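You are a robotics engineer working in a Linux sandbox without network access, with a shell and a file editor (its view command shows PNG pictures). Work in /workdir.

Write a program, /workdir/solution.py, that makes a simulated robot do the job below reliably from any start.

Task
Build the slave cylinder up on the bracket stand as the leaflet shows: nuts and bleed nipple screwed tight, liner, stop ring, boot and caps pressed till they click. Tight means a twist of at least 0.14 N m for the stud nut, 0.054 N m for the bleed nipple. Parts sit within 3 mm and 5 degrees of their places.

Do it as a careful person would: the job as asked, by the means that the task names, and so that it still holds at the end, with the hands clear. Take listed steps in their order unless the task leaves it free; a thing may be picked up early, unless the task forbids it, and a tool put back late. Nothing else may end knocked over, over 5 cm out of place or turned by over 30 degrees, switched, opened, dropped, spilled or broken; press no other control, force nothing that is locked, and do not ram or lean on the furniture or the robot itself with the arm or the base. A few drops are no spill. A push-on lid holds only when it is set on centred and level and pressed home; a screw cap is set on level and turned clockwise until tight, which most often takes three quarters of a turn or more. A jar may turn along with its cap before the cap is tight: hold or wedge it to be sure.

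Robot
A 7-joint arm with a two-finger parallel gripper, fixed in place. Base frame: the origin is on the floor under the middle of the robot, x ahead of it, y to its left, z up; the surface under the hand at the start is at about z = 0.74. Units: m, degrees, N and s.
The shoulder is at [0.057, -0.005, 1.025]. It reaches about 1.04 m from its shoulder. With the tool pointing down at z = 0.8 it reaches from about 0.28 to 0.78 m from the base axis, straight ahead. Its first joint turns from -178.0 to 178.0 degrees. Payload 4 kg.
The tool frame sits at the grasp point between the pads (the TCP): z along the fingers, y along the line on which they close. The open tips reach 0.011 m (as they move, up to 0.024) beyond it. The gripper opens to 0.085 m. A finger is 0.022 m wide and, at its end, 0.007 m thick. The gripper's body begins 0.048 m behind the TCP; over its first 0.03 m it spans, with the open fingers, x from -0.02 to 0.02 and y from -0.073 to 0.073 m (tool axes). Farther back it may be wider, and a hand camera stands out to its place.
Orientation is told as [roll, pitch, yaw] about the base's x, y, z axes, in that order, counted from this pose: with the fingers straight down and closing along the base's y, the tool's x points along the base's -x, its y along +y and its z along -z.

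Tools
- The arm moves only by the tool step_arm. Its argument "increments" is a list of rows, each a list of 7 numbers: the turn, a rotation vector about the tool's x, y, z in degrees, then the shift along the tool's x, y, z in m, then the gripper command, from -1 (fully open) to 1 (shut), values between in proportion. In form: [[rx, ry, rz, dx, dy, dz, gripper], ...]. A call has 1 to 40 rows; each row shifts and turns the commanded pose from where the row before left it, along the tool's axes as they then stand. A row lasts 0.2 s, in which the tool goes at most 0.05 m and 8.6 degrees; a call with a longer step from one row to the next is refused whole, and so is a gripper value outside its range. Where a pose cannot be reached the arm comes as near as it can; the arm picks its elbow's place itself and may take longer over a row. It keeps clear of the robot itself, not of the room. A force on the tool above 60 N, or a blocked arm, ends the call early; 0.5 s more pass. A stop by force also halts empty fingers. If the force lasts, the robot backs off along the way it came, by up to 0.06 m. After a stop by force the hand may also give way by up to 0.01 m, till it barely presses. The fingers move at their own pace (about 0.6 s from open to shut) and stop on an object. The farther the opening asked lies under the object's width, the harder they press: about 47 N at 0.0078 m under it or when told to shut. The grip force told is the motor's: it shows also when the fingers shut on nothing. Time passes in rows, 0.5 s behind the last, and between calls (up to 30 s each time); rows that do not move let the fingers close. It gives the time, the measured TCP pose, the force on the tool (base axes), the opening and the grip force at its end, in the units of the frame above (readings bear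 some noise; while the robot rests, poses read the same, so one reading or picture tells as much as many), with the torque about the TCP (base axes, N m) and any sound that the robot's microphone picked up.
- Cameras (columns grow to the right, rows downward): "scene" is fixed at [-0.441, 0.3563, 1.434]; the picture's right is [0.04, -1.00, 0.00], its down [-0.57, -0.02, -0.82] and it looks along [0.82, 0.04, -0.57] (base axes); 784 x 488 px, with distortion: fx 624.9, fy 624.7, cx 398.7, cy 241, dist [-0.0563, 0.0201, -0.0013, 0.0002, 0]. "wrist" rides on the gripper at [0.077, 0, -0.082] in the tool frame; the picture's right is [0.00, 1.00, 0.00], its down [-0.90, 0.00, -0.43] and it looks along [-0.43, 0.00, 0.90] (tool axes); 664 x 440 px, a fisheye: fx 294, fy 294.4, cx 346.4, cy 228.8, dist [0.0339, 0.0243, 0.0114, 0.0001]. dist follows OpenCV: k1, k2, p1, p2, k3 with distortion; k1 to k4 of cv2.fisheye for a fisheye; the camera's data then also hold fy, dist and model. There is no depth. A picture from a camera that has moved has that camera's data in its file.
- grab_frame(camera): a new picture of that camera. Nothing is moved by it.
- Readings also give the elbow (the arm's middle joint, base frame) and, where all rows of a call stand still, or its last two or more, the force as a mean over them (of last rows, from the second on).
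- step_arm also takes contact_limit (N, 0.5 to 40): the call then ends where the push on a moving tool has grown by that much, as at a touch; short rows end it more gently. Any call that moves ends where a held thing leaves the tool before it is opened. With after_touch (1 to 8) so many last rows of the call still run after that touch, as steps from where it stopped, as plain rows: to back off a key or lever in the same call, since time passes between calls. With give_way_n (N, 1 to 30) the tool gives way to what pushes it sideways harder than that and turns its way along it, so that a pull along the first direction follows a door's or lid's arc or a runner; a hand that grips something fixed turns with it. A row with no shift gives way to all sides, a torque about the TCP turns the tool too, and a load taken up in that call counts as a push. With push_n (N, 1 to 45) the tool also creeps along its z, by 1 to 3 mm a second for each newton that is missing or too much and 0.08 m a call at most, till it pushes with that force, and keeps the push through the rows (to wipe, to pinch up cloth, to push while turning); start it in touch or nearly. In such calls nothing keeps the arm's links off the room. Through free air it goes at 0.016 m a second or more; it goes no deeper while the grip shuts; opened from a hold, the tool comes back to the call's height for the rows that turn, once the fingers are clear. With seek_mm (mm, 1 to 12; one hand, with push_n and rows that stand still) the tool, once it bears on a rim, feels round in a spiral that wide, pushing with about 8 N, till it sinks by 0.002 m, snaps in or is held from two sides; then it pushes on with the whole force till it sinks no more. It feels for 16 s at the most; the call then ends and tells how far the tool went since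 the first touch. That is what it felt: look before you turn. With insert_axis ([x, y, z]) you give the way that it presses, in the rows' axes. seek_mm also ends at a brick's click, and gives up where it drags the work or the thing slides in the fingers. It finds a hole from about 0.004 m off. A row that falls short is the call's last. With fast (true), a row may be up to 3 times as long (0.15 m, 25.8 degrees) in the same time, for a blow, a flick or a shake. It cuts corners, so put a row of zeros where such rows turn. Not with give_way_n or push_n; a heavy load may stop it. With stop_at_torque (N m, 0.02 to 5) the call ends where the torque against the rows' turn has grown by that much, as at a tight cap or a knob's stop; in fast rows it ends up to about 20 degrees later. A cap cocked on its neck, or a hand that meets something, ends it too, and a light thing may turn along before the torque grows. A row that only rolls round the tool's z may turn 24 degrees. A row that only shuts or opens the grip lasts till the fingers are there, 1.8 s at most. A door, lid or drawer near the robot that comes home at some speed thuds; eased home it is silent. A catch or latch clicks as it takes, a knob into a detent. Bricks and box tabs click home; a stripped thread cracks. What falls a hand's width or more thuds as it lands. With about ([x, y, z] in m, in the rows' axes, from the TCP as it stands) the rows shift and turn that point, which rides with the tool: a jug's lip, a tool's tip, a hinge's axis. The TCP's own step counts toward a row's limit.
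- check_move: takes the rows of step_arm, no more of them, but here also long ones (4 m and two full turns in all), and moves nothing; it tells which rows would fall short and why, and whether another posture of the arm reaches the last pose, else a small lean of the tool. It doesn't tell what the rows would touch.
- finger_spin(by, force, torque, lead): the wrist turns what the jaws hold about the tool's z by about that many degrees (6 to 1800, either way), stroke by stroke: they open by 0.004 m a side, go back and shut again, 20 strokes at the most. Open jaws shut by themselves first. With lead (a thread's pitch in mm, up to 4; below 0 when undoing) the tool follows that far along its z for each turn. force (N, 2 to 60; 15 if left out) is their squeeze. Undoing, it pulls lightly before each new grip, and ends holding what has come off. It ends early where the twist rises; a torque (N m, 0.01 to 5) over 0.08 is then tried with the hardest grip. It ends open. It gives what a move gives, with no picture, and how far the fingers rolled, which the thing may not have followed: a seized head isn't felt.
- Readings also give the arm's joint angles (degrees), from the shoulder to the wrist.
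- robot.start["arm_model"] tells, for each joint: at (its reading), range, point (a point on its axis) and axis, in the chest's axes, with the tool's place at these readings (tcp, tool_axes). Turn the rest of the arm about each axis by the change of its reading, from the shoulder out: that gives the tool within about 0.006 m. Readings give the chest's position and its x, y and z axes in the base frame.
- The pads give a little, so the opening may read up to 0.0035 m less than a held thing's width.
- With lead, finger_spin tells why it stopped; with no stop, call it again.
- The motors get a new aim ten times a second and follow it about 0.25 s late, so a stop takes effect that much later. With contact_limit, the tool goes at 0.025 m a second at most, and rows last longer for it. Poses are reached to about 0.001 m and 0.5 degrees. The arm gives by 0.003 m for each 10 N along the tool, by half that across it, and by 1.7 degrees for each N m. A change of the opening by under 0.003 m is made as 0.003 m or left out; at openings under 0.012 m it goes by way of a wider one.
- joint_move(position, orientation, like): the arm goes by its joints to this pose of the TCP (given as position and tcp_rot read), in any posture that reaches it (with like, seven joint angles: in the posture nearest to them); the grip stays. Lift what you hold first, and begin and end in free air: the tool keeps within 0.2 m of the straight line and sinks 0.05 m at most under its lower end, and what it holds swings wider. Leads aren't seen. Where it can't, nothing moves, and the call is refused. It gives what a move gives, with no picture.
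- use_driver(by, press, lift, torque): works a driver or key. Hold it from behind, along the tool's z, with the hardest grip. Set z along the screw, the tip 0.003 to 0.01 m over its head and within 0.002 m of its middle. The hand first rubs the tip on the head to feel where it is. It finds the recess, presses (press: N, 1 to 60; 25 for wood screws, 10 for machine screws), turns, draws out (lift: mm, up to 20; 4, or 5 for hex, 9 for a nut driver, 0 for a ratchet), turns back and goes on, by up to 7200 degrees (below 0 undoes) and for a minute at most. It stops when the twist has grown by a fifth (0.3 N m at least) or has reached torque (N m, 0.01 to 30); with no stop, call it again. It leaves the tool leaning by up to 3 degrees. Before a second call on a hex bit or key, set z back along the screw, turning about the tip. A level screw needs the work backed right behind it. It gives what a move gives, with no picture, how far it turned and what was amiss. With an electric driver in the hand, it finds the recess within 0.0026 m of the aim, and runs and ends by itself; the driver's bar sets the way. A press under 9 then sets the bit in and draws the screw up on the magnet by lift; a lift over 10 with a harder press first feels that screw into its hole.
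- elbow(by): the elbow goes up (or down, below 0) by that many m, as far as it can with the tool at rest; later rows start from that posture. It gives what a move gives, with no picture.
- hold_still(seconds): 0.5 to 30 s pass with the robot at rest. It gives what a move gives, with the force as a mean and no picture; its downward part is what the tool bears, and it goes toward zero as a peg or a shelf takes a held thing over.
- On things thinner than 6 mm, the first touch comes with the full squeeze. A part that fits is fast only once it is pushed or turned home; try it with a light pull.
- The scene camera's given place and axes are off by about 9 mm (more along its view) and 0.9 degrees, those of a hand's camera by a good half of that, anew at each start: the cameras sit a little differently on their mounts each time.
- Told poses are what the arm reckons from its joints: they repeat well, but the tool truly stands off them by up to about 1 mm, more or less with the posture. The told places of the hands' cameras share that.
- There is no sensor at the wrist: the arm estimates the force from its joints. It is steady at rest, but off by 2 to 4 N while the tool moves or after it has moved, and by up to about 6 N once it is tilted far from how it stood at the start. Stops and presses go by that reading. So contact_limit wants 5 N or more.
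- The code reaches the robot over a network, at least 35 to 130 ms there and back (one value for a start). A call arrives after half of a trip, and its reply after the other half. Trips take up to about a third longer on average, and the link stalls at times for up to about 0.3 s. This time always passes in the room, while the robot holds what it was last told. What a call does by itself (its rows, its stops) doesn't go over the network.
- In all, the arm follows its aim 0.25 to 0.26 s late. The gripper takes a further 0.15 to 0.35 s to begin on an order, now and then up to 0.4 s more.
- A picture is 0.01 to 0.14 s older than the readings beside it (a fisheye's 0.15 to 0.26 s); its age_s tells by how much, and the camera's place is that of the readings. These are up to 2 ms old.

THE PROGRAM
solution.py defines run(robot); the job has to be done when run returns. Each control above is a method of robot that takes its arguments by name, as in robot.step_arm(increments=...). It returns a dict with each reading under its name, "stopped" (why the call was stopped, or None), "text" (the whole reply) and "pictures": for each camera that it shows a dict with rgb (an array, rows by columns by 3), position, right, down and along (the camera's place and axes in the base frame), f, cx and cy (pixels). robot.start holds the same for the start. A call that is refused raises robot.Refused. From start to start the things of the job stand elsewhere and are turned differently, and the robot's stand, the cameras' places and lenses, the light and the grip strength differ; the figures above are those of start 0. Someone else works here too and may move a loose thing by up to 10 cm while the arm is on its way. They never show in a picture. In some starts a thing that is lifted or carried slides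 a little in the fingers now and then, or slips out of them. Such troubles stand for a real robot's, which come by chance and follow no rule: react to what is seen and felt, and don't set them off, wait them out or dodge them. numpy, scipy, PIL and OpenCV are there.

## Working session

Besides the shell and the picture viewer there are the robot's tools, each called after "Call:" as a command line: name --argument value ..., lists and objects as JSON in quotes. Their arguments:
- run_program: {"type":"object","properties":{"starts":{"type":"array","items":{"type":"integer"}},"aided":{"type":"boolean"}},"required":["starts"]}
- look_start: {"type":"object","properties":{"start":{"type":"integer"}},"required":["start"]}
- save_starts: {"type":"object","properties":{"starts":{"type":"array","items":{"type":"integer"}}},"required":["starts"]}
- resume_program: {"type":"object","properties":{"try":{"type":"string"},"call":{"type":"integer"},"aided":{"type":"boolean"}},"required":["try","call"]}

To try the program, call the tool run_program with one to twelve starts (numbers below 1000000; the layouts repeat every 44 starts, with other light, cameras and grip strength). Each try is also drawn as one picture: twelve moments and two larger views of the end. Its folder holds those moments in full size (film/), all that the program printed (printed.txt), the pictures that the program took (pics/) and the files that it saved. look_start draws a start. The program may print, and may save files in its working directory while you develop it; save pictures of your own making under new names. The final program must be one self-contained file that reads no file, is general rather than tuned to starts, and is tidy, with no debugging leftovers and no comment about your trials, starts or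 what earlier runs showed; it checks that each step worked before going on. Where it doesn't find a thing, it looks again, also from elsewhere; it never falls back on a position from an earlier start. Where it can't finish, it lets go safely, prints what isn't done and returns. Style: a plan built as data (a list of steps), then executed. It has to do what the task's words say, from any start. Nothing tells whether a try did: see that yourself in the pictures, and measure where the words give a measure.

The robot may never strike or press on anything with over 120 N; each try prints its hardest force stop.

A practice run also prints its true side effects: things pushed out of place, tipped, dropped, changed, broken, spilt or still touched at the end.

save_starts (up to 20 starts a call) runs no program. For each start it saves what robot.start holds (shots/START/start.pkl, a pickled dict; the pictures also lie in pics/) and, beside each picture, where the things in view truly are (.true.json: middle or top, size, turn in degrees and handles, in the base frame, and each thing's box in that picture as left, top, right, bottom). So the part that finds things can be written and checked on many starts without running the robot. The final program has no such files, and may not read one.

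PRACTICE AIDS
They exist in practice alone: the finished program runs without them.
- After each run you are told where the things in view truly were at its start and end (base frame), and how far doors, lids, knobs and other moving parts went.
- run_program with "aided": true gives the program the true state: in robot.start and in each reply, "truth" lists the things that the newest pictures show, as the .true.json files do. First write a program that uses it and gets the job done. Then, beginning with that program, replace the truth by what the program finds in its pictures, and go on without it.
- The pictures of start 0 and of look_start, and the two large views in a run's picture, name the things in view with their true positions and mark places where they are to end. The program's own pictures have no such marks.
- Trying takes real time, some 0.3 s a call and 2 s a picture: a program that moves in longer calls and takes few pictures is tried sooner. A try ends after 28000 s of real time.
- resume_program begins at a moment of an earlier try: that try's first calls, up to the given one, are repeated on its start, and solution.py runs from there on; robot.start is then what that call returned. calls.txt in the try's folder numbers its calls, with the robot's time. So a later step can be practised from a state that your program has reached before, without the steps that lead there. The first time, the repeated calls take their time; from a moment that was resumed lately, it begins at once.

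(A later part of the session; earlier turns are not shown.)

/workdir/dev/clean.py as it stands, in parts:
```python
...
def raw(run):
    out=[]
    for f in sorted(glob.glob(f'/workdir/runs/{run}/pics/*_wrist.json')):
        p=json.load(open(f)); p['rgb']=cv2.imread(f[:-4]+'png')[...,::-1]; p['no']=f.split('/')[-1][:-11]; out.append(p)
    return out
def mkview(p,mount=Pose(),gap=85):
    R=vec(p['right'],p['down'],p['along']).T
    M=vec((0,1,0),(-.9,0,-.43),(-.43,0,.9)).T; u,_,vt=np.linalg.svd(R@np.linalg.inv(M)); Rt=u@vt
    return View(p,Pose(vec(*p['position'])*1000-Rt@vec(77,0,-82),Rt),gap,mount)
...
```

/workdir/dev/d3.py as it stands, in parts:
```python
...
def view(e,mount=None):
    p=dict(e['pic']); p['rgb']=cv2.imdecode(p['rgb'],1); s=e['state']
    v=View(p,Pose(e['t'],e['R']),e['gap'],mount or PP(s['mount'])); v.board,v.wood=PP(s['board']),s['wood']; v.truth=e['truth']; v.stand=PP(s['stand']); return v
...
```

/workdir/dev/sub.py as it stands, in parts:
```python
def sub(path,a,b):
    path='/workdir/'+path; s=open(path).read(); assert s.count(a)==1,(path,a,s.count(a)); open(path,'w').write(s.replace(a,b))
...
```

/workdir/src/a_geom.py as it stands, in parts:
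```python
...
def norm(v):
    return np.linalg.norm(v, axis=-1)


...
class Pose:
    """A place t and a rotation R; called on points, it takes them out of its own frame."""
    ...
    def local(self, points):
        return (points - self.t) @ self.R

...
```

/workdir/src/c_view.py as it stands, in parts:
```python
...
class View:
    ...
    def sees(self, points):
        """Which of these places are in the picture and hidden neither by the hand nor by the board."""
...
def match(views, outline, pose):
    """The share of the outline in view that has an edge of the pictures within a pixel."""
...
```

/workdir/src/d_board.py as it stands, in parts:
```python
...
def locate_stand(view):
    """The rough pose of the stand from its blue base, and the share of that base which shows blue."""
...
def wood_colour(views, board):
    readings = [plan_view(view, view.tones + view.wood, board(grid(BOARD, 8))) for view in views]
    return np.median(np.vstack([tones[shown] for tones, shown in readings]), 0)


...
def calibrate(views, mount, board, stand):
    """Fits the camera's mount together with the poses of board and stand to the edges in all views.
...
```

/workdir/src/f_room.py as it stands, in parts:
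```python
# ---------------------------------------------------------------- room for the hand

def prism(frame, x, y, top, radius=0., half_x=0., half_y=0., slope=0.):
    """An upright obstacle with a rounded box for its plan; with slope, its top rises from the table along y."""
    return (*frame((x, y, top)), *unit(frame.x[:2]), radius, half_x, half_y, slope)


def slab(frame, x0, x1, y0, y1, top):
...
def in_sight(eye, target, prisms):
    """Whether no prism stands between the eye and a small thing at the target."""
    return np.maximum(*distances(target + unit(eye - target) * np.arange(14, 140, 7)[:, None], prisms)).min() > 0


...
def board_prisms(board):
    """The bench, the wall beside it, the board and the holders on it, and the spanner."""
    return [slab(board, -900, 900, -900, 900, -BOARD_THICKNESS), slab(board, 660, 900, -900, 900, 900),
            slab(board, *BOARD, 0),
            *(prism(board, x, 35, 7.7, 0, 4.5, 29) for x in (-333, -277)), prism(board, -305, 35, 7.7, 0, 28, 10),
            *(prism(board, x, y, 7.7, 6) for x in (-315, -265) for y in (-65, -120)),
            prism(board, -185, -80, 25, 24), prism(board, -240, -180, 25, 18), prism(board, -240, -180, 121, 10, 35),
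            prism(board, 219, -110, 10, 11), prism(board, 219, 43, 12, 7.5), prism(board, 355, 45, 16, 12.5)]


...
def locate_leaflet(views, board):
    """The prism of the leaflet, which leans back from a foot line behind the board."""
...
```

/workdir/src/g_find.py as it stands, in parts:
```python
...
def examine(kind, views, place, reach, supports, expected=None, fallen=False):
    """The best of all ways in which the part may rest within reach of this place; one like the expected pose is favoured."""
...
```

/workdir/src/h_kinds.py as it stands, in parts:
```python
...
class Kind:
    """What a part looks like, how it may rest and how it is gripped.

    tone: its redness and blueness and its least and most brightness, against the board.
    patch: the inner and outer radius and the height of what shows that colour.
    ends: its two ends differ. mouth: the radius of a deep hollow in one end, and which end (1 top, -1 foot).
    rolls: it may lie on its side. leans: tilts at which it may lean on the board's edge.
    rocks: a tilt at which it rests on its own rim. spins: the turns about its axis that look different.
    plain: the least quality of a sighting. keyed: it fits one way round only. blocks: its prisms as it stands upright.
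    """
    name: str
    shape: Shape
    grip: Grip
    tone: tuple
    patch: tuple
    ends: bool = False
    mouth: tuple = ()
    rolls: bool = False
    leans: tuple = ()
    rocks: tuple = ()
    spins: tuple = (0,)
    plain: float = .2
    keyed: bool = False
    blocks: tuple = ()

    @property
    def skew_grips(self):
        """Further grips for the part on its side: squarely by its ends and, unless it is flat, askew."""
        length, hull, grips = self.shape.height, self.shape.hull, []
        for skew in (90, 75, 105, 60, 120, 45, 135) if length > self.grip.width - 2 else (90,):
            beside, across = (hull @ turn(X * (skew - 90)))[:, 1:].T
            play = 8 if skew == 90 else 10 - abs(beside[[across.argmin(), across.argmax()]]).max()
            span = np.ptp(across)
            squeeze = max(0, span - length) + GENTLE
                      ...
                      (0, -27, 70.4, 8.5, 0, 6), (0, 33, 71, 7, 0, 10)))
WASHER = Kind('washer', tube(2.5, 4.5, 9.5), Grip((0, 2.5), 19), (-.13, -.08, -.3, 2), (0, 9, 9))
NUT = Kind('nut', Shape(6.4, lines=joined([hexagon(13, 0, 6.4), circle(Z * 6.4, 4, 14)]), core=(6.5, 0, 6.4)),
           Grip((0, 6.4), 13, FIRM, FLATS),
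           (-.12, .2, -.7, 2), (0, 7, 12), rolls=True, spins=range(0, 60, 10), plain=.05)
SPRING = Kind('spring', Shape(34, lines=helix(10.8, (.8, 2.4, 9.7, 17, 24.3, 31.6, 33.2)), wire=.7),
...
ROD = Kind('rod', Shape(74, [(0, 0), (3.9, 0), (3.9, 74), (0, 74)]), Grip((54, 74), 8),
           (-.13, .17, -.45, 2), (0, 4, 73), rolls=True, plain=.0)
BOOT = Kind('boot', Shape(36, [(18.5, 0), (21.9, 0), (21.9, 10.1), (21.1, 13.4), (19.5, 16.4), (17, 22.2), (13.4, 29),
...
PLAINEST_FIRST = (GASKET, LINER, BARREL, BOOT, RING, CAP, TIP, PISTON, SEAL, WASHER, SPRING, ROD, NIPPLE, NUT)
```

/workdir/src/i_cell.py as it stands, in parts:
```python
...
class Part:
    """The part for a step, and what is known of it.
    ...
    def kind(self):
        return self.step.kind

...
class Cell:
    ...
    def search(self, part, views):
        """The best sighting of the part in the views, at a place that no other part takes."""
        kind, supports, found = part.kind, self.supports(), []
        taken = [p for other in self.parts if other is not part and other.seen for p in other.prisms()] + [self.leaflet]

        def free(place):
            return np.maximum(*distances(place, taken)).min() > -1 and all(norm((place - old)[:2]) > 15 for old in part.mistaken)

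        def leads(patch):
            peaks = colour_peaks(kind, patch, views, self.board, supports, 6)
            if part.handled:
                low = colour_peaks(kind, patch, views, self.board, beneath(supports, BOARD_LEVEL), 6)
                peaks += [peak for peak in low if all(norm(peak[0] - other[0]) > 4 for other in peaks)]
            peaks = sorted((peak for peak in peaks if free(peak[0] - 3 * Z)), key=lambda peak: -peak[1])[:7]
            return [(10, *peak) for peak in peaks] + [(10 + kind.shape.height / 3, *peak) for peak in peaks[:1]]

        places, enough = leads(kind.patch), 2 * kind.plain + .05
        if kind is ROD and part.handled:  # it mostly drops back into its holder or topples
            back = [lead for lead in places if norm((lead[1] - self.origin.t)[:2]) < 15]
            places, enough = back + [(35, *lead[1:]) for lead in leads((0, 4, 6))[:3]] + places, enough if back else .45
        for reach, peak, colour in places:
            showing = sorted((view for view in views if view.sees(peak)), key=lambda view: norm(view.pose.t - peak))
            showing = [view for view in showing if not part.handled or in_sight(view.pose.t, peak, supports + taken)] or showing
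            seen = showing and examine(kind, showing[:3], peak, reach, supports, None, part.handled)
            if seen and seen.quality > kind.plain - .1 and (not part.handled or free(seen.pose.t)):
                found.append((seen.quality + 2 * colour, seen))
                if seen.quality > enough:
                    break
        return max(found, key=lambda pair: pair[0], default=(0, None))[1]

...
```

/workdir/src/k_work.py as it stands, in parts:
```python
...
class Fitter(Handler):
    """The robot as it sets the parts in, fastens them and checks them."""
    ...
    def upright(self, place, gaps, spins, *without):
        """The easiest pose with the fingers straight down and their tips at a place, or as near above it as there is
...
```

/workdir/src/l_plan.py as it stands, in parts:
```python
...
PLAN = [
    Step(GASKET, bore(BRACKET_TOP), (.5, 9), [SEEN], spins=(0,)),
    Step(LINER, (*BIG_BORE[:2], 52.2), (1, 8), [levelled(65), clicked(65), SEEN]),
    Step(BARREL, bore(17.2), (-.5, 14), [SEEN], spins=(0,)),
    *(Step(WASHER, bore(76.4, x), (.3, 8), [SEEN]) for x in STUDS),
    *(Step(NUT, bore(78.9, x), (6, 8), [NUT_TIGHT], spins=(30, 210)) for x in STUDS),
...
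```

```bash
cd /workdir && cat src/k_work.py
```

```text
# ---------------------------------------------------------------- handling the parts

class Handler(Cell):
    """The robot as it takes parts up and sets them down."""

    def lower(self, goal, step=1.):
        """Goes slowly to a pose till something is in the way; tells how far short of it the hand stays."""
        arm = self.arm
        for _ in range(3):
            before = arm.pose.t
            if arm.move(goal, step=step, contact_limit=5):
                if norm(goal.t - arm.pose.t) > 15:
                    raise Trouble('the arm does not reach there')
                return 0
            if 'force' not in arm.stopped and self.held and not self.holding():
                raise Trouble(f'a move was stopped: {arm.stopped}')
            if norm(arm.pose.t - before) < 1:
                break
        return norm(goal.t - arm.pose.t)

    def grasp_for(self, part, grip, goal):
        loose = [other for other in self.parts if other.seen and not other.fitted and other is not part]
        avoided = [p for other in loose for p in other.prisms()] + [self.leaflet]
        return choose_grasp(part, grip, goal, self.prisms(part, *loose), avoided)

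    def way_out(self, part):
        """The shift that brings a part out from under the bracket or the flange of a barrel; none if it is not under them."""
        hull = part.seen.pose(part.kind.shape.hull)
        eaves = [p for p in self.prisms(part) if hull[:, 2].max() + 5 < p[2] < BOARD_LEVEL + 110]
        if not eaves or np.maximum(*distances(hull, eaves)).min() > 1:
            return Z * 0
        shifts = (heading(way) * far for far in range(4, 60, 4) for way in range(0, 360, 30))
        return next((shift for shift in shifts if distances(hull + shift, eaves)[0].min() > 4), Z * 0)

    def take(self, part, grasp):
        """Hovers over a part, looks once more from there, grips it and lifts it."""
        kind, grip, pose = part.kind, grasp.grip, part.seen.pose
        rise = Z * (lift_needed(pose * grasp.hold, grip.width - 4, part.prisms()) + HOVER)
        part.barred += [(pose * grasp.hold).z] * 2
        self.travel(pose * grasp.hold + rise, grasp.opening)
        del part.barred[-2:]
        view = self.look()
        pose = fit_pose([view], kind.shape.outline, pose, moves(0, 1, 5))
        score, count = rate(kind.shape, [view], pose)
        if score[0] < (kind.plain - .1) * count or norm(pose.t - part.seen.pose.t) > 3:
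            raise Trouble(f'the {kind.name} is no longer where it was')
        tool, aside = pose * grasp.hold, self.way_out(part)
        self.go(tool + rise)
        if self.lower(tool, 2) > 1.5:
            part.barred.append(tool.z)
            raise Trouble(f'something is in the way of the {kind.name}')
        self.go(max(0, grip.width - grip.squeeze), still=1)
        self.held, self.grip, self.hold, self.load = part, grip, grasp.hold, grasp.hold.local(kind.shape.hull[::3])
        if not self.holding():
            raise Trouble(f'the {kind.name} is not gripped')
        part.sure, part.seen, part.laid, part.barred = part.seen.lead > 10, None, None, []
        self.origin, self.arm.clicked, part.handled = pose, False, True
        self.go(tool + Z * 10, tool + (Z * 10 + aside), tool + (rise + aside), step=15)

    def hover(self, pose):
        """Carries the held part to above this pose, clear of everything, and returns how far above."""
        rise = lift_needed(pose * self.hold, self.arm.gap, self.prisms(), self.load) + 20
        self.travel(pose * self.hold + Z * rise)
        if not self.holding():
            raise Trouble(f'the {self.held.kind.name} slipped out')
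        return rise

    def shows_in_hand(self, view, shifts):
        """How well a view shows the held part after each of these shifts from its place between the pads."""
        kind, pose = self.held.kind, view.tool * self.hold.inverse()
        spins = NIPPLE.spins if kind is NIPPLE else (0,)
        rated = [rate(kind.shape, [view], pose * spun(spin) + view.tool.y * y, shifts) for spin in spins for y in (-.4, 0, .4)]
        return np.max([scores / max(count, 25) for scores, count in rated], 0)

    def check_hold(self, view):
        """Makes sure by eye that the part is where it should be between the pads, and the right way up.
        Follows a hexagon that has rolled from its corners onto its flats, a part with crisp edges that is a little off,
        and a keyed part that has turned."""
        kind, pose = self.held.kind, view.tool * self.hold.inverse()
        if kind is NIPPLE and self.arm.gap < kind.grip.width:
            shifts = np.arange(-4.5, 4.6, .3)[:, None] * unit(np.cross(Z, view.tool.y))
            pose += shifts[self.shows_in_hand(view, shifts).argmax()]
            self.hold = pose.inverse() * view.tool
        slides = np.arange(-12, 12.1, .4)
        quality = self.shows_in_hand(view, slides[:, None] * unit(np.cross(pose.t - view.pose.t, view.tool.y)))
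        if quality.max() > max(.1, quality[abs(slides) < 1.7].max() + .2):
            raise Trouble(f'the {kind.name} has slid in the fingers')
        if right_way_round(kind, [view], pose) < -6:
            self.hold = Pose(R=turn(X * 180)) * self.hold
            raise Trouble(f'the {kind.name} is upside down')
        if kind in CRISP and tilt(view.tool) < 35:
            shift = fit_pose([view], kind.shape.outline, pose, moves(0, 1)).t - pose.t
            self.hold = (pose + shift * min(1, 2 / max(norm(shift), 1))).inverse() * view.tool
        if kind.keyed:
            turned = fit_pose([view], kind.shape.outline, pose, moves(0, 1, 5), (6, 4, 2, 2))
            score, count = rate(kind.shape, [view], turned)
            if angle(turned.x, pose.x) > 1.5 and score[0] > .15 * count:
                self.hold = turned.inverse() * view.tool

    def let_go(self):
        """Opens the jaws and draws them up and off the part."""
        arm, part = self.arm, self.held
        part.seen = Sighting(arm.aim * self.hold.inverse(), 'standing')
        self.held = self.load = None
        self.go(min(WIDE, self.grip.width + 6))
        self.go(arm.aim + Z * (lift_needed(arm.aim, self.grip.width - 4, part.prisms()) + 8), step=15)

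    def spare_spots(self, part):
        """Three free spots of the board, well apart and in easy reach."""
        things = [p for p in self.prisms(part) if p[2] > self.board.t[2] + 1]
        places, spots = self.board(grid((-90, 361, -170, 21), 30)).reshape(-1, 3), []
        merit = np.minimum(distances(places, things)[0].min(0), 80) - abs(norm(places[:, :2]) - 500) / 10
        for _ in range(3):
            spots.append(places[merit.argmax()])
            merit[norm(places - spots[-1]) < 100] -= 40
        return spots

    def spare_places(self, part, attitude):
        """A goal on free spots where the part stands upright, or lies on its side, best so that it can be stood up next."""
        kind, prisms = part.kind, self.prisms(part)
        tipped = np.eye(3) if attitude == 'standing' else turn(Y * 90)
        height = -(kind.shape.hull @ tipped[2]).min()
        poses = [Pose(spot + Z * height, turn(Z * a) @ tipped) for spot in self.spare_spots(part) for a in range(0, 360, 24)]
        if attitude == 'standing':
            return Goal(poses, (.2, 6 if kind.shape.height < kind.grip.width - 2 else 3))
        tools = [pose * spun(180) * holds(kind, kind.grip, 55)[0][1] + Z * 12 for pose in poses]
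        costs = [0 if strain(tool, 20) is not None and lift_needed(tool, WIDE / 2, prisms) < 1 else 6 for tool in tools]
        return Goal(poses + [pose * spun(180) for pose in poses], (.2, 5), costs=costs * 2)

    def set_down(self, pose):
        """Sets the held part down on the board."""
        part, tool = self.held, pose * self.hold
        self.hover(pose)
        self.lower(tool)
        self.let_go()
        part.seen.attitude, part.laid = 'standing' if abs(pose.z[2]) > .9 else 'lying', pose if part.sure else None

    def nudge(self, part):
        """Pushes a part toward free room with the shut jaws."""
        arm, shove = self.arm, choose_shove(part, self.prisms(part))
        if not shove:
            raise Trouble(f'the {part.kind.name} cannot be gripped where it is')
        tool, shift = shove
        self.travel(tool + Z * 40, 0)
        if self.lower(tool, 2) < 3:
            arm.move(arm.aim + (shift + unit(shift) * 7), step=2, contact_limit=8)
            part.seen.pose += unit(shift) * max(0, (arm.pose.t - tool.t) @ unit(shift) - 7)
            self.go(arm.aim + unit(shift) * -4)
        self.go(arm.aim + Z * 40)
        part.barred = []

    def lay_anew(self, part):
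        """Takes a part and sets it down again, upright if that can be done and else on its side; failing both, nudges it."""
        kind = part.kind
        tries = [(replace(kind.grip, spins=ALL_ROUND) if kind.rolls else kind.grip, 'standing')]
        if kind.rolls:
            tries += [(grip, 'lying') for grip in [tries[0][0]] + kind.skew_grips * bool(abs(part.seen.pose.z[2]) < .8)]
        for grip, attitude in tries:
            grasp = self.grasp_for(part, grip, self.spare_places(part, attitude))
            if grasp:
                self.take(part, grasp)
                return self.set_down(grasp.release)
        self.nudge(part)

    def free_hand(self):
        """After a mishap: sets down what the hand still holds, and lifts the hand clear."""
        arm, part = self.arm, self.held
        arm.aim = arm.pose
        if part and self.holding():
            rise = lift_needed(arm.aim, arm.gap, self.prisms(part), self.load) + 10
            if not arm.move(arm.aim + Z * rise, step=4, contact_limit=12):
                return self.let_go()
            for attitude in ('standing', 'lying'):
                goal = self.spare_places(part, attitude)
                found = letting_go(self.grip, self.hold, reachable(goal, self.hold), goal.drop, self.prisms(part))
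                if found:
                    return self.set_down(found[1])
            return self.set_down(self.origin)
        if part and not part.seen:
            part.seen = Sighting(Pose((*arm.pose.t[:2], BOARD_LEVEL)), 'fallen')
        self.held = self.load = None
        self.go(min(WIDE, arm.gap + 6))
        self.go(arm.aim + Z * (lift_needed(arm.aim, arm.gap, self.prisms(), margin=10) + 5), step=15)


# ---------------------------------------------------------------- fitting the parts

class Fitter(Handler):
    """The robot as it sets the parts in, fastens them and checks them."""

    def fitted(self, kind):
        return next((part for part in self.parts if part.kind is kind and part.fitted), None)

    def seat(self, part):
        """The pose in which a part is to end: on the stand, moved as far as the guiding part is off its own seat."""
        guide = self.fitted(part.step.guide)
        frame = Pose(guide.seen.pose.t, self.stand.R) * guide.step.seat.inverse() if guide else self.stand
        return frame * part.step.seat

    def take_bearings(self, part, view):
        """Refits the stand and the part's guide to a view, which counts for less where the hand lies low and hides them.
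        False if the stand had to be looked for anew."""
        stand = fit_pose([view], self.mounted_edges, self.stand, moves(0, 1, 5), (6, 3, 2, 2))
        shift, low = norm(stand(SMALL_BORE) - self.stand(SMALL_BORE)), tilt(view.tool) > 35
        if match([view], self.mounted_edges, stand) < .3 or low and shift > 4.5:
            self.find_stand()
            return False
        guide = self.fitted(part.step.guide)
        trust = .15 if low else 1 if shift > 2.5 or self.held and part.kind in CRISP else .5
        if guide:
            pose, back = stand * self.stand.inverse() * guide.seen.pose, self.stand * stand.inverse()
            pose = back * fit_pose([view], guide.kind.shape.outline, pose, moves(0, 1), (3, 2, 2))
            guide.seen.pose = between(guide.seen.pose, pose, trust / 2 if guide.kind is BARREL else 1)
        self.move_stand(between(self.stand, stand, trust))
        return True

    def work_in(self, goal, slack, tries=3):
        """Lowers the held part; where it bears on a rim, feels round for the opening."""
        arm = self.arm
        self.lower(goal)
        for _ in range(tries):
            if arm.pose.t[2] - goal.t[2] > slack and not arm.clicked:
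                arm.aim = arm.pose
                arm.move(still=5, push_n=5, seek_mm=3, insert_axis=(-Z @ arm.aim.R).tolist())
                arm.aim = arm.pose

    def set_in(self, part, release):
        """Carries the held part over its seat, lowers it till it is guided, and lets go."""
        arm, step, release = self.arm, part.step, self.seat(part).inverse() * release
        for _ in range(3):
            rise = self.hover(self.seat(part) * release)
            view = self.look()
            self.check_hold(view)
            if self.take_bearings(part, view):
                break
        else:
            raise Trouble('the stand is not to be made out')
        tool, slack = self.seat(part) * release * self.hold, step.drop[1] + 1.2 - release.t[2]
        self.go(tool + Z * (rise - 8), still=3)
        if step.thrust:
            self.work_in(tool, slack + 1, 1)
            self.bear_down(Pose((*arm.pose.t[:2], tool.t[2] - 25), tool.R), step.thrust)
        else:
            self.work_in(tool, slack)
        short = arm.pose.t[2] - tool.t[2]
        if step.thrust:
            self.go(tool + Z * max(0, short))
        if not self.holding() or not arm.clicked and (short > slack or norm((arm.pose.t - tool.t)[:2]) > 7):
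            raise Trouble(f'the {part.kind.name} does not go in')
        self.let_go()

    def bring(self, part):
        """Takes a part from where it rests to its seat, by way of the board if it has to be turned over."""
        step = part.step
        for _ in range(6):
            self.locate(part)
            goal = Goal([self.seat(part) * spun(a) for a in step.spins], step.drop, step.slant)
            grasp = self.grasp_for(part, part.kind.grip, goal)
            if grasp:
                self.take(part, grasp)
                return self.set_in(part, grasp.release)
            self.lay_anew(part)
        raise Trouble(f'the {part.kind.name} cannot be brought upright')

    def upright(self, place, gaps, spins, *without):
        """The easiest pose with the fingers straight down and their tips at a place, or as near above it as there is
        room for at these openings, closing at one of these turns on the stand."""
        prisms, options = self.prisms(*without), []
        for spin in spins:
            tool = Pose(place + Z * tip_reach(gaps[0]), self.stand.R @ turn(Z * spin) @ FINGERS_DOWN)
            lift = max(lift_needed(tool, gap, prisms, margin=.5) for gap in gaps)
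            cost = strain(tool + Z * lift, 30)
            if cost is not None:
                options.append((cost + lift + angle(tool.x, self.arm.aim.x) / 180, tool + Z * lift))
        if not options:
            raise Trouble('the hand cannot reach there')
        return min(options, key=lambda option: option[0])[1]

    def bear_down(self, tool, most):
        """Comes down toward a pose and pushes harder till something clicks or the push is the most allowed."""
        arm, resting = self.arm, self.arm.force
        self.lower(tool)
        for _ in range(35):
            push, off = arm.force - resting, arm.pose.t - tool.t
            if arm.clicked or push[2] > most or off[2] < 1:
                break
            aside = .15 * (push - np.clip(push, -2, 2)) - .5 * (off - np.clip(off, -.5, .5))
            arm.move(arm.aim + vec(*aside[:2], -2), still=1)

    def push(self, tool, height, gap, most):
        """Bears down on a pose from this height with the empty jaws, and tells how far short of it that ends."""
        self.travel(tool + Z * height, gap)
        self.bear_down(tool, most)
        short = self.arm.pose.t[2] - tool.t[2]
        self.go(tool + Z * height)
        return short

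    def press(self, part, gap):
        """Presses a part home with the finger tips this far apart, till it clicks."""
        top = self.seat(part).t + Z * part.kind.shape.height / 2
        if not self.arm.clicked:
            self.push(self.upright(top, [gap], range(0, 360, 15), part) + -Z * 20, 40, gap, 50)
        if not self.arm.clicked:
            raise Trouble(f'the {part.kind.name} does not click')

    def level(self, part, gap):
        """Pushes lightly on a wide part from changing sides, first across the way it was held, till it lies level."""
        top, across = self.seat(part).t + Z * part.kind.shape.height / 2, bearing(self.arm.aim.y @ self.stand.R)
        for spin, force in zip(across + vec(0, 0, 90, 45, 135, 0), (15, 28, 20, 25, 25, 32)):
            tool = self.upright(top, [gap], (spin, spin + 180), part)
            self.travel(tool + Z * 35, gap)
            if self.lower(tool + -Z * 4) < 7.5:
                return self.go(tool + Z * 35)
            self.bear_down(tool, force)
            self.go(tool + Z * 35)
        raise Trouble(f'the {part.kind.name} lies askew')

    def sink(self, part):
        """Makes sure with the finger tips that a part has gone down the bore, and helps it if it sticks in the mouth."""
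        barrel = self.fitted(BARREL)
        mouth = barrel.seen.pose.t + Z * (BARREL.shape.height / 2 - 4)
        tool = self.upright(mouth, [0], range(0, 360, 15), *self.parts)
        if self.push(tool, part.kind.shape.height + 12, 0, 12) > 2:
            raise Trouble(f'the {part.kind.name} sticks in the bore')

    def screw(self, part, stroke, tips, travel, pitch, torque):
        """Runs a part down its thread in strokes about its axis, pressing it lightly, then tightens it.
        The spinning fingers slip over a seated hexagon that they hold by its corners, so a slow whole stroke tries it too."""
        arm, grip = self.arm, part.kind.grip
        shut, wide = grip.width - 4, grip.width + 6
        foot = self.seat(part).t - Z * part.kind.shape.height / 2
        first = bearing(part.step.seat.t - SMALL_BORE) + stroke / 2
        start = self.upright(foot + Z * tips, [grip.width], (first, first + 180), part)
        self.travel(start + Z * (travel + 14), wide)
        if self.lower(start) > 2:
            raise Trouble(f'something is in the way of the {part.kind.name}')
        strokes = math.ceil(travel / pitch * 6)
        for done in range(5, strokes + 25, 5):
            self.go(*(wide, start, shut, start * spun(stroke) + -Z * .95) * 5)
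            arm.aim += Z * (arm.pose.t[2] - arm.aim.t[2] - .5)
            if arm.gap < grip.width - 2.5:
                raise Trouble(f'the {part.kind.name} is not on its thread')
            if done > strokes - 6:
                self.go(wide, start * spun(stroke / 2 - 15))
                arm.read(arm.robot.finger_spin(by=30, lead=pitch, torque=torque))
                arm.aim, arm.opening = arm.pose, arm.gap
            if done > strokes + 5 and 'torque' not in arm.stopped:
                self.go(wide, start, grip.width - 40 * torque, still=2)
                arm.move(*(start * spun(a) for a in range(2, stroke + 1, 2)), stop_at_torque=torque)
            if 'torque' in arm.stopped:
                return self.go(wide, arm.aim + Z * 25)
        raise Trouble(f'the {part.kind.name} does not get tight')

    def height_over_seat(self, part, side):
        """Looks at a part's seat from this side, and tells how far above it the part shows best and how well."""
        shape, barrel, found = part.kind.shape, self.fitted(BARREL), []
        for _ in range(2):
            top = self.seat(part).t + Z * shape.height / 2
            pose = self.viewpoint(top, side, 45, past=[part, barrel][:1 + bool(part.step.guide)])
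            if pose is None:
                raise Trouble(f'the seat of the {part.kind.name} is hidden')
            self.travel(pose, WIDE)
            view = self.look()
            if self.take_bearings(part, view):
                break
        if part.kind is GASKET:  # the bracket under it has the same outline, so its green has to show too
            tones, shown = plan_view(view, view.tones, circle(top, sum(GASKET.patch[:2]) / 2)[0][None])
            if (tones[shown][:, 0] + self.wood[0] < -.06).sum() <= .8 * shown.sum():
                return 0, 0
        eye = view.pose.t
        known = self.stand(self.mounted_edges(self.stand.local(eye))[0])
        for height, spin in itertools.product(range(-2, 16), (0,) if part.kind.keyed else part.kind.spins):
            pose = self.seat(part) * spun(spin) + Z * height
            points, tangents = shape.outline(pose.local(eye))
            points, tangents = pose(points), tangents @ pose.R.T
            telling = (norm(points[:, None] - known).min(1) > 2.5) & (self.stand.local(points)[:, 2] > BRACKET_TOP - 3)
            if barrel:
                telling &= ~BARREL.shape.hides(barrel.seen.pose.local(points), barrel.seen.pose.local(eye), np.arange(1, 80, 3.))
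            scores, count = view.support(points[telling], tangents[telling], grid((-.5, .6, -.5, .6), .5).reshape(-1, 3))
            found.append((scores.max() / max(count, 25) - abs(height) / 100, height))
        return max(found)[::-1]

    def shows_on_seat(self, part, most):
        """Whether a part shows no more than this far above its seat, from any of three sides."""
        for side in (None, Z - self.arm.aim.x, Z + self.arm.aim.y):
            height, quality = self.height_over_seat(part, side)
            if height <= most and quality > (.3 if part.kind.shape.radius > 30 else .1):
                return True
        return False

    def check(self, part):
        """Makes sure by eye that a part is down on its seat."""
        if not self.shows_on_seat(part, 3):
            raise Trouble(f'the {part.kind.name} is not seen on its seat')

    def straighten(self, part):
        """Shuts the jaws round a part's seat from two sides, which sets the part upright if it leans or hangs there.
        False if they find nothing."""
        grip = part.kind.grip
        wide, foot = min(WIDE, grip.width + 22), self.seat(part).t - Z * part.kind.shape.height / 2
        found = False
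        for first in grip.spins[:1] if part.kind.keyed else (0, 90):
            tool = self.upright(foot + Z * (grip.zone[0] + 1), [grip.width, wide], (first, first + 180), part)
            self.travel(tool + Z * 30, wide)
            if self.lower(tool, 2) < 8:
                self.go(grip.width - min(grip.squeeze, 4.5), still=1)
                found |= self.arm.squeeze > 1.2
            self.go(wide, tool + Z * 30)
        return found

    def is_set_in(self, part):
        """Whether a part is on or over its seat after a mishap."""
        return norm((part.seen.pose.t - self.seat(part).t)[:2]) < 30 and (self.straighten(part) or self.shows_on_seat(part, 15))

    def fit(self, part):
        """Does a part's step. After a mishap it frees the hand, looks again and goes on from what it finds."""
        finishes, mishaps = [], []
        while len(mishaps) < 8 and sum(isinstance(mishap, Lost) for mishap in mishaps) < 2:
            try:
                if mishaps:
                    self.free_hand()
                if not (mishaps and part.seen and self.is_set_in(part)):
                    self.bring(part)
                    finishes = []
                part.seen.pose = self.seat(part) + Z * min(8, part.step.drop[1])
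                finishes = finishes or list(part.step.finish)
                while finishes:
                    finishes[0](self, part)
                    del finishes[0]
                part.seen.pose, part.fitted = self.seat(part), True
                return
            except Trouble as trouble:
                print(f'Mishap: {trouble}.')
                mishaps.append(trouble)
        raise Trouble(f'the {part.kind.name} could not be fitted')
```

```bash
cd /workdir && cat src/l_plan.py dev/t_s.py dev/clean.py dev/mk.sh; ls tries 2>/dev/null | tail -15; ls
```

```text
# ---------------------------------------------------------------- the plan

@dataclass
class Step:
    """Fitting a part.

    place: where its foot ends, in the stand's frame. drop: how far above that it may be let go, at least and at most.
    finish: what fastens and checks it. guide: the fitted part that it goes in or on.
    spins: the turns about its axis that will do. thrust: the push with which it is pressed on while it is still held.
    slant: how far the fingers may lean as they set it in.
    """
    kind: Kind
    place: tuple
    drop: tuple
    finish: tuple
    guide: Kind = None
    spins: tuple = range(0, 360, 15)
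    thrust: float = 0.
    slant: float = 95.

    @property
    def seat(self):
        return Pose(vec(*self.place) + Z * self.kind.shape.height / 2)


def bore(height, x=0., y=0.):
    return SMALL_BORE[0] + x, SMALL_BORE[1] + y, height


def clicked(gap):
    return functools.partial(Fitter.press, gap=gap)


def levelled(gap):
    return functools.partial(Fitter.level, gap=gap)


def screwed(**how):
    return functools.partial(Fitter.screw, **how)


SEEN, SUNK = Fitter.check, Fitter.sink
NUT_TIGHT = screwed(stroke=60, tips=2.4, travel=6.6, pitch=1.25, torque=.2)
NIPPLE_TIGHT = screwed(stroke=44, tips=12, travel=3.2, pitch=1, torque=.11)

PLAN = [
    Step(GASKET, bore(BRACKET_TOP), (.5, 9), [SEEN], spins=(0,)),
    Step(LINER, (*BIG_BORE[:2], 52.2), (1, 8), [levelled(65), clicked(65), SEEN]),
    Step(BARREL, bore(17.2), (-.5, 14), [SEEN], spins=(0,)),
    *(Step(WASHER, bore(76.4, x), (.3, 8), [SEEN]) for x in STUDS),
    *(Step(NUT, bore(78.9, x), (6, 8), [NUT_TIGHT], spins=(30, 210)) for x in STUDS),
    Step(SPRING, bore(23.2), (35, 72), [SUNK], BARREL),
    Step(SEAL, bore(57), (25, 39.5), [SUNK], BARREL, slant=25),
    Step(PISTON, bore(66.6), (1, 20), [SUNK, SEEN], BARREL),
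    Step(RING, bore(95), (.5, 4), [clicked(0), SEEN], BARREL),
    Step(NIPPLE, bore(78.6, y=BOSS[1]), (3, 4.6), [NIPPLE_TIGHT], BARREL),
    Step(CAP, bore(98, y=BOSS[1]), (2, 8), [clicked(0), SEEN], BARREL),
    Step(ROD, bore(79), (1, 19), [SEEN], BARREL),
    Step(BOOT, bore(91.8), (2, 18), [clicked(10.5), SEEN], ROD),
    Step(TIP, bore(142.4), (0, 2), [clicked(0), SEEN], BARREL, thrust=40, slant=55),
]


def run(robot):
    fitter = Fitter(robot, PLAN)
    try:
        fitter.survey()
        for part in fitter.parts:
            fitter.fit(part)
    except (Trouble, robot.Refused) as trouble:
        print(f'Stopped: {trouble}.')
    if fitter.leaflet:
        with contextlib.suppress(Trouble, robot.Refused):
            fitter.free_hand()
    left = [part.kind.name for part in fitter.parts if not part.fitted]
    print('Not fitted: ' + ', '.join(left) if left else 'The slave cylinder is built.')
# offline survey on a clean run's pictures
import sys; sys.path.insert(0,'/workdir/dev')
from clean import *
def survey(run,first=1):
    P=raw(run); V=[mkview(p) for p in P[first:first+7]]
    c=Fitter.__new__(Fitter); c.parts=[Part(s) for s in PLAN]; c.load=None
    stand,share=locate_stand(V[0]); c.mount,c.board,c.stand=calibrate(V,Pose(),None,stand); c.wood=wood_colour(V,c.board)
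    print('share',share,'match',match(V,board_edges,c.board),match(V,stand_edges,c.stand),c.wood)
    for v in V: v.board,v.wood=c.board,c.wood
    c.leaflet=locate_leaflet(V,c.board); print('leaflet',np.array(c.leaflet))
    for part in sorted(c.parts,key=lambda p:PLAINEST_FIRST.index(p.kind)):
        s=part.seen=c.search(part,V); print(part.kind.name,s and (s.attitude,s.pose.t.round(),round(s.quality,2)))
    return c,V
if __name__=='__main__':
    c,V=survey(sys.argv[1]); sheet([v.rgb.astype(np.uint8) for v in V[:6]],3)
# views from a clean run's pics (no hook)
from d3 import *
def raw(run):
    out=[]
    for f in sorted(glob.glob(f'/workdir/runs/{run}/pics/*_wrist.json')):
        p=json.load(open(f)); p['rgb']=cv2.imread(f[:-4]+'png')[...,::-1]; p['no']=f.split('/')[-1][:-11]; out.append(p)
    return out
def mkview(p,mount=Pose(),gap=85):
    R=vec(p['right'],p['down'],p['along']).T
    M=vec((0,1,0),(-.9,0,-.43),(-.43,0,.9)).T; u,_,vt=np.linalg.svd(R@np.linalg.inv(M)); Rt=u@vt
    return View(p,Pose(vec(*p['position'])*1000-Rt@vec(77,0,-82),Rt),gap,mount)
def setup(run):
    P=raw(run); V=[mkview(p) for p in P[1:8]]
    stand,_=locate_stand(V[0]); mount,board,stand=calibrate(V,Pose(),None,stand); wood=wood_colour(V,board)
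    def get(p,gap=85):
        v=mkview(p,mount,gap); v.board,v.wood=board,wood; return v
    return P,get,board,stand,wood
#!/bin/bash
# mk.sh extra.py : src/a..  + extra -> solution.py
cd /workdir; cat "$@" > solution.py; python3 -c "import ast;ast.parse(open('solution.py').read())"
dev
exp
pics
runs
shots
show_truth.py
solution.py
src
start0
```

```bash
cd /workdir && cat dev/sub.py && cat dev/t_r.py && python3 - <<'E'
import sys; sys.path.insert(0,'dev')
from sub import *
sub('src/f_room.py','''# ---------------------------------------------------------------- room for the hand

''','''# ---------------------------------------------------------------- room for the hand

WASHER_PEGS, NUT_PEGS = ([(x, y, 7.7) for x in (-315, -265)] for y in (-65, -120))
ROD_SOCKET = (355, 45, 0)


''')
sub('src/f_room.py','''*(prism(board, x, y, 7.7, 6) for x in (-315, -265) for y in (-65, -120)),''','''*(prism(board, *peg, 6) for peg in WASHER_PEGS + NUT_PEGS),''')
sub('src/f_room.py','''prism(board, 355, 45, 16, 12.5)]''','''prism(board, *ROD_SOCKET[:2], 16, 12.5)]''')
sub('src/h_kinds.py','''blocks: its prisms as it stands upright.
''','''blocks: its prisms as it stands upright.
    holders: where the board's holders for it would have its foot.
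''')
sub('src/h_kinds.py','''    blocks: tuple = ()
''','''    blocks: tuple = ()
    holders: tuple = ()
''')
sub('src/h_kinds.py','''(-.13, -.08, -.3, 2), (0, 9, 9))''','''(-.13, -.08, -.3, 2), (0, 9, 9), holders=WASHER_PEGS)''')
sub('src/h_kinds.py','''spins=range(0, 60, 10), plain=.05)''','''spins=range(0, 60, 10), plain=.05, holders=NUT_PEGS)''')
sub('src/h_kinds.py','''(0, 4, 73), rolls=True, plain=.0)''','''(0, 4, 73), rolls=True, plain=.0, holders=[ROD_SOCKET])''')
sub('src/i_cell.py','''        places, enough = leads(kind.patch), 2 * kind.plain + .05
''','''        def examined(place, reach):
            showing = sorted((view for view in views if view.sees(place)), key=lambda view: norm(view.pose.t - place))
            showing = [view for view in showing if not part.handled or in_sight(view.pose.t, place, supports + taken)] or showing
            return showing and examine(kind, showing[:3], place, reach, supports, None, part.handled)

        for place in (self.board(holder) + Z * kind.shape.height / 2 for holder in kind.holders):
            seen = not part.handled and free(place) and examined(place, 3)
            if seen and seen.quality > kind.plain + .05 and norm(seen.pose.t - place) < 2.5:
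                return seen
        places, enough = leads(kind.patch), 2 * kind.plain + .05
''')
sub('src/i_cell.py','''            showing = sorted((view for view in views if view.sees(peak)), key=lambda view: norm(view.pose.t - peak))
            showing = [view for view in showing if not part.handled or in_sight(view.pose.t, peak, supports + taken)] or showing
            seen = showing and examine(kind, showing[:3], peak, reach, supports, None, part.handled)
''','''            seen = examined(peak, reach)
''')
E
cat dev/lib.py | head -40; cat dev/d3.py | head -30; ls runs | awk -F_ '{print $1}' | uniq -c | tail -20
```

```text
def sub(path,a,b):
    path='/workdir/'+path; s=open(path).read(); assert s.count(a)==1,(path,a,s.count(a)); open(path,'w').write(s.replace(a,b))
def subdef(path,name,new):
    """replace the def/class block called name"""
    import re
    path='/workdir/'+path; L=open(path).read().split('\n'); idx=[i for i,l in enumerate(L) if re.match(r'\s*(def|class) '+name+r'\b',l)]; assert len(idx)==1,(name,idx)
    i=idx[0]; ind=len(L[i])-len(L[i].lstrip()); j=i+1
    while j<len(L) and (not L[j].strip() or len(L[j])-len(L[j].lstrip())>ind): j+=1
    while not L[j-1].strip(): j-=1
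    L[i:j]=new.strip('\n').split('\n') if new.strip() else []; open(path,'w').write('\n'.join(L))
from t_show import *
import time, lib
def cands(r,n,ks):
    E=recs(r); c=cell(E[ks[-1]]); part=[p for p in c.parts if p.kind.name==n][0]; part.fitted=False; part.handled=True; part.seen=None
    st=sorted(glob.glob(f'/workdir/runs/{r}/state*.pkl'))
    if st: c.leaflet=pickle.load(open(st[0],'rb'))['leaflet']
    c.origin=Pose(c.stand((354,46,37)))
    V=[view(E[k]) for k in ks]; t=[true(E[k],n) for k in ks if true(E[k],n)]
    if t:
        t=t[-1][0]; T=vec(*t['centre'])*1000
        print(r,n,'true',c.stand.local(T).round(),t['tilt'],'dist',[round(norm(v.pose.t-T)) for v in V])
    G=c.search.__globals__; ex=G['examine']
    def spy(kind,views,place,reach,*a):
        t0=time.time(); s=ex(kind,views,place,reach,*a)
        print('   lead',c.stand.local(place).round(),round(reach),'->',s.attitude,c.stand.local(s.pose.t).round(),round(angle(s.pose.z,Z)),'q',round(s.quality,2),'score',round(s.score),round(time.time()-t0,1),'s')
        return s
    G['examine']=spy
    s=c.search(part,V); G['examine']=ex
    print('  ->',s and (s.attitude,c.stand.local(s.pose.t).round(1),round(angle(s.pose.z,Z)),round(s.quality,2),round(s.lead)))
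    return c,part,V
if __name__=='__main__':
    for a in sys.argv[1:]:
        r,n,ks=a.split(':'); cands(r,n,[int(k) for k in ks.split(',')])
import glob,pickle,json,sys,time,os
exec(''.join(open(f).read() for f in sorted(glob.glob('/workdir/src/*.py'))))
from mont import mont
np.set_printoptions(suppress=True,linewidth=200,precision=2)
def truth0(s):
    th={}
    for c in('scene','wrist'):
        for t in json.load(open(f'/workdir/shots/{s%44}/pics/000_{c}.true.json'))['things']: th[(t['name'],tuple(t.get('centre',[])))]=t
    return list(th.values())
def true_board(s):
    g=[t for t in truth0(s) if 'gasket' in t['name']][0]; R=turn(Z*g['yaw']); o=vec(*g['centre'])*1000-R@vec(-303,35,0)
    o=R@(np.round(R.T@o/50)*50); return Pose((o[0],o[1],752),R)
def blocks_on(v,im,blocks,proj):
    for b in blocks:
        for i,j in itertools.combinations(range(8),2):
            if bin(i^j).count('1')==1:
                q=proj(v.tool(np.linspace(b[i],b[j],8))); cv2.polylines(im,[(q*16).astype(np.int32)],False,(255,0,255),1,cv2.LINE_AA,4)
CAM=Pose((77,0,-82),np.array([[0,1,0],[-.9023,0,-.4311],[-.4311,0,.9023]]).T)
def load(d):
    """views of a dataset run: list of (name, picture, tool, gap, truth)"""
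    out=[]
    if os.path.exists(d+'/data.pkl'):
        f=open(d+'/data.pkl','rb'); E=[]
        while f.peek(1):
            e=pickle.load(f); E+=e if isinstance(e,list) else [e]
        for e in E:
            p=dict(e['pic']); p['rgb']=cv2.imdecode(p['rgb'],1); out.append((e['name'],p,Pose(e['t'],e['R']),e['gap'],e.get('truth')))
        return out
    for f in sorted(glob.glob(d+'/pics/*_wrist.json'))[1:]:
        j=json.load(open(f)); j['rgb']=cv2.imread(f[:-4]+'png')[...,::-1]
        v=View(j,Pose(),85,Pose()); out.append((f[-14:-11],j,v.told*CAM.inverse(),85.,None))
    return out
def draw(v,im,pts,col=(255,0,255),k=1):
    for q in v.project(pts): cv2.circle(im,tuple(((q+.5)*k*16-8).astype(int).tolist()),12,col,-1,cv2.LINE_AA,4)
def cal(s): return [Pose(t,R) for t,R in pickle.load(open('/workdir/dev/cal.pkl','rb'))[s]]
def crop(v,c,size,out,im=None):
    """pinhole-like crop about point c, size mm wide"""
    q=v.project(c); r=size/2/norm(c-v.pose.t)*v.focal[0]; k=out/(2*r)
    M=np.array([[k,0,out/2-k*q[0]],[0,k,out/2-k*q[1]]])
    return cv2.warpAffine(v.rgb if im is None else im,M,(out,out),flags=cv2.INTER_CUBIC).clip(0,255).astype(np.uint8),(lambda P:v.project(P)*k+M[:,2])
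from lib import *
KN={k.name:k for k in PLAINEST_FIRST}
PP=lambda p:p and Pose(*p[:2])
def recs(run):
    f=open(glob.glob(f'/workdir/runs/{run}*/data.pkl')[0] if not os.path.exists(f'/workdir/runs/{run}/data.pkl') else f'/workdir/runs/{run}/data.pkl','rb'); E=[]
    while f.peek(1): E.append(pickle.load(f))
    return E
def view(e,mount=None):
    p=dict(e['pic']); p['rgb']=cv2.imdecode(p['rgb'],1); s=e['state']
    v=View(p,Pose(e['t'],e['R']),e['gap'],mount or PP(s['mount'])); v.board,v.wood=PP(s['board']),s['wood']; v.truth=e['truth']; v.stand=PP(s['stand']); return v
def over(e,k=1):
    v=view(e); im=v.rgb.clip(0,255).astype(np.uint8).copy(); im=cv2.resize(im,None,fx=k,fy=k,interpolation=cv2.INTER_CUBIC); pr=lambda P:(v.project(P)+.5)*k-.5
    if v.stand:
        for o,p in ((stand_edges,v.stand),(board_edges,v.board)): dots(im,pr(p(o(p.local(v.pose.t))[0])),(0,255,0),.7)
    for n,s,seat in e['state']['parts']:
        if s: p=PP(s); P=p(KN[n].shape.outline(p.local(v.pose.t))[0]); dots(im,pr(P[v.sees(P)]),(255,0,255),.6)
    cv2.putText(im,e['name'],(5,15),0,.5,(255,255,0),1); return im
def sheet(ims,cols,path='/workdir/pics/t.png'):
    ims=ims+[ims[0]*0]*(-len(ims)%cols); cv2.imwrite(path,np.vstack([np.hstack(ims[i:i+cols]) for i in range(0,len(ims),cols)])[...,::-1])
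def cell(e):
    s=e['state']; c=Fitter.__new__(Fitter); c.mount,c.board,c.stand,c.wood,c.load=PP(s['mount']),PP(s['board']),PP(s['stand']),s['wood'],None
    c.leaflet=slab(c.board,-560,620,300,500,240)
    c.parts=[Part(st,q and Sighting(PP(q),q[2]),[],seat) for st,(n,q,seat) in zip(PLAN,s['parts'])]
    return c
if __name__=='__main__':
    ims=[]
    for a in sys.argv[1:]:
        r,ks=a.split(':'); E=recs(r); ims+=[over(E[int(k)]) for k in ks.split(',')]
    sheet(ims,min(3 if len(ims)>4 else 2,len(ims)))
      1 043
     12 044
     12 045
      1 046
      1 047
      1 048
      1 049
     12 050
      1 051
     12 052
      1 053
      1 054
      1 055
      1 056
      1 057
      1 058
      1 059
      1 060
     12 061
     12 062
```

```bash
cd /workdir && cat > dev/t_h.py <<'E'
import sys; sys.path.insert(0,'/workdir/dev')
from clean import *
def survey(run,first=1):
    P=raw(run); V=[mkview(p) for p in P[first:first+7]]
    c=Fitter.__new__(Fitter); c.parts=[Part(s) for s in PLAN]; c.load=None
    stand,share=locate_stand(V[0]); c.mount,c.board,c.stand=calibrate(V,Pose(),None,stand); c.wood=wood_colour(V,c.board)
    for v in V: v.board,v.wood=c.board,c.wood
    c.leaflet=locate_leaflet(V,c.board); out=[]
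    for part in sorted(c.parts,key=lambda p:PLAINEST_FIRST.index(p.kind)):
        s=part.seen=c.search(part,V)
        if part.kind.holders or not s: out.append(f"{part.kind.name} "+(f"{s.attitude[:2]} {c.board.local(s.pose.t).round(1)} {s.quality:.2f}" if s else 'NONE'))
    print(run,round(match(V,board_edges,c.board),2),' | '.join(out),flush=True)
for r in sys.argv[1:]:
    try: survey(r)
    except Exception as e: print(r,'ERR',repr(e))
E
ls runs | grep ^062 > /tmp/l; (head -6 /tmp/l | xargs python dev/t_h.py > /tmp/o1 2>&1 &) ; tail -6 /tmp/l | xargs python dev/t_h.py > /tmp/o2 2>&1; sleep 8; cat /tmp/o1 /tmp/o2
```

```text
062_start100 0.89 washer st [-315.1  -65.1    9.2] 0.91 | washer st [-265.5  -65.4    9.2] 0.57 | rod st [354.6  44.8  36. ] 0.30 | nut st [-315.2 -120.    11.2] 0.52 | nut st [-265.3 -120.1   11. ] 0.29
062_start101 0.89 washer st [-315.6  -65.2    9.2] 0.91 | washer st [-265.5  -65.3    9.2] 0.70 | rod st [354.9  44.6  36.4] 0.32 | nut st [-315.4 -120.    11.2] 0.55 | nut st [-265.5 -120.    11.2] 0.44
062_start102 0.94 washer st [-315.6  -65.2    9.3] 0.90 | washer st [-265.8  -65.5    9.3] 0.66 | rod st [354.9  44.6  36. ] 0.17 | nut st [-315.7 -120.3   11.1] 0.57 | nut st [-265.6 -120.2   11.2] 0.34
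062_start103 0.9 washer st [-315.4  -65.2    9.3] 0.93 | washer st [-265.3  -65.6    9.3] 0.55 | rod st [354.7  44.4  36.5] 0.21 | nut st [-315.6 -120.3   10.6] 0.52 | nut st [-265.6 -120.    11.2] 0.28
062_start104 0.92 washer st [-315.9  -65.4    9.2] 0.93 | washer st [-265.9  -65.8    9.1] 0.48 | rod st [354.9  44.7  36.8] 0.33 | nut st [-315.7 -120.5   11.1] 0.63 | nut st [-265.8 -120.1   11.2] 0.28
062_start106 0.82 washer st [-314.9  -64.9    9.3] 0.39 | washer st [-265.2  -64.6    9.3] 0.26 | rod st [354.7  43.8  36.2] 0.08 | nut st [-314.9 -119.7    9.9] 0.18 | nut st [-265.2 -119.6   10.6] 0.22
062_start107 0.89 washer st [-315.4  -65.3    9.3] 0.90 | washer st [-265.4  -65.5    9.2] 0.57 | rod st [354.3  44.9  36.2] 0.22 | nut st [-315.4 -120.4   10.9] 0.50 | nut st [-265.3 -120.6    9.9] 0.25
062_start108 0.92 washer st [-315.6  -65.3    9.2] 1.00 | washer st [-265.6  -65.4    9.2] 0.57 | rod st [354.8  44.5  36.4] 0.26 | nut st [-315.5 -120.1   11.2] 0.51 | nut st [-265.4 -120.4   10.4] 0.28
062_start109 0.91 washer st [-314.9  -65.1    9.2] 0.95 | washer st [-265.   -65.2    9.2] 0.72 | rod st [354.3  45.1  36. ] 0.24 | nut st [-314.8 -120.    11.2] 0.63 | nut st [-264.8 -120.2   11. ] 0.22
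062_start110 0.94 washer st [-315.2  -65.2    9.3] 0.96 | washer st [-265.3  -65.1    9.3] 0.65 | rod st [354.7  45.   36. ] 0.16 | nut st [-315.2 -120.    11.2] 0.52 | nut st [-265.2 -119.8   11.2] 0.27
062_start111 0.94 washer st [-315.5  -65.2    9.3] 0.86 | washer st [-265.6  -65.4    9.3] 0.63 | rod st [354.4  44.7  36.2] 0.25 | nut st [-315.4 -120.1   11.2] 0.49 | nut st [-265.4 -120.2   11.2] 0.19
```

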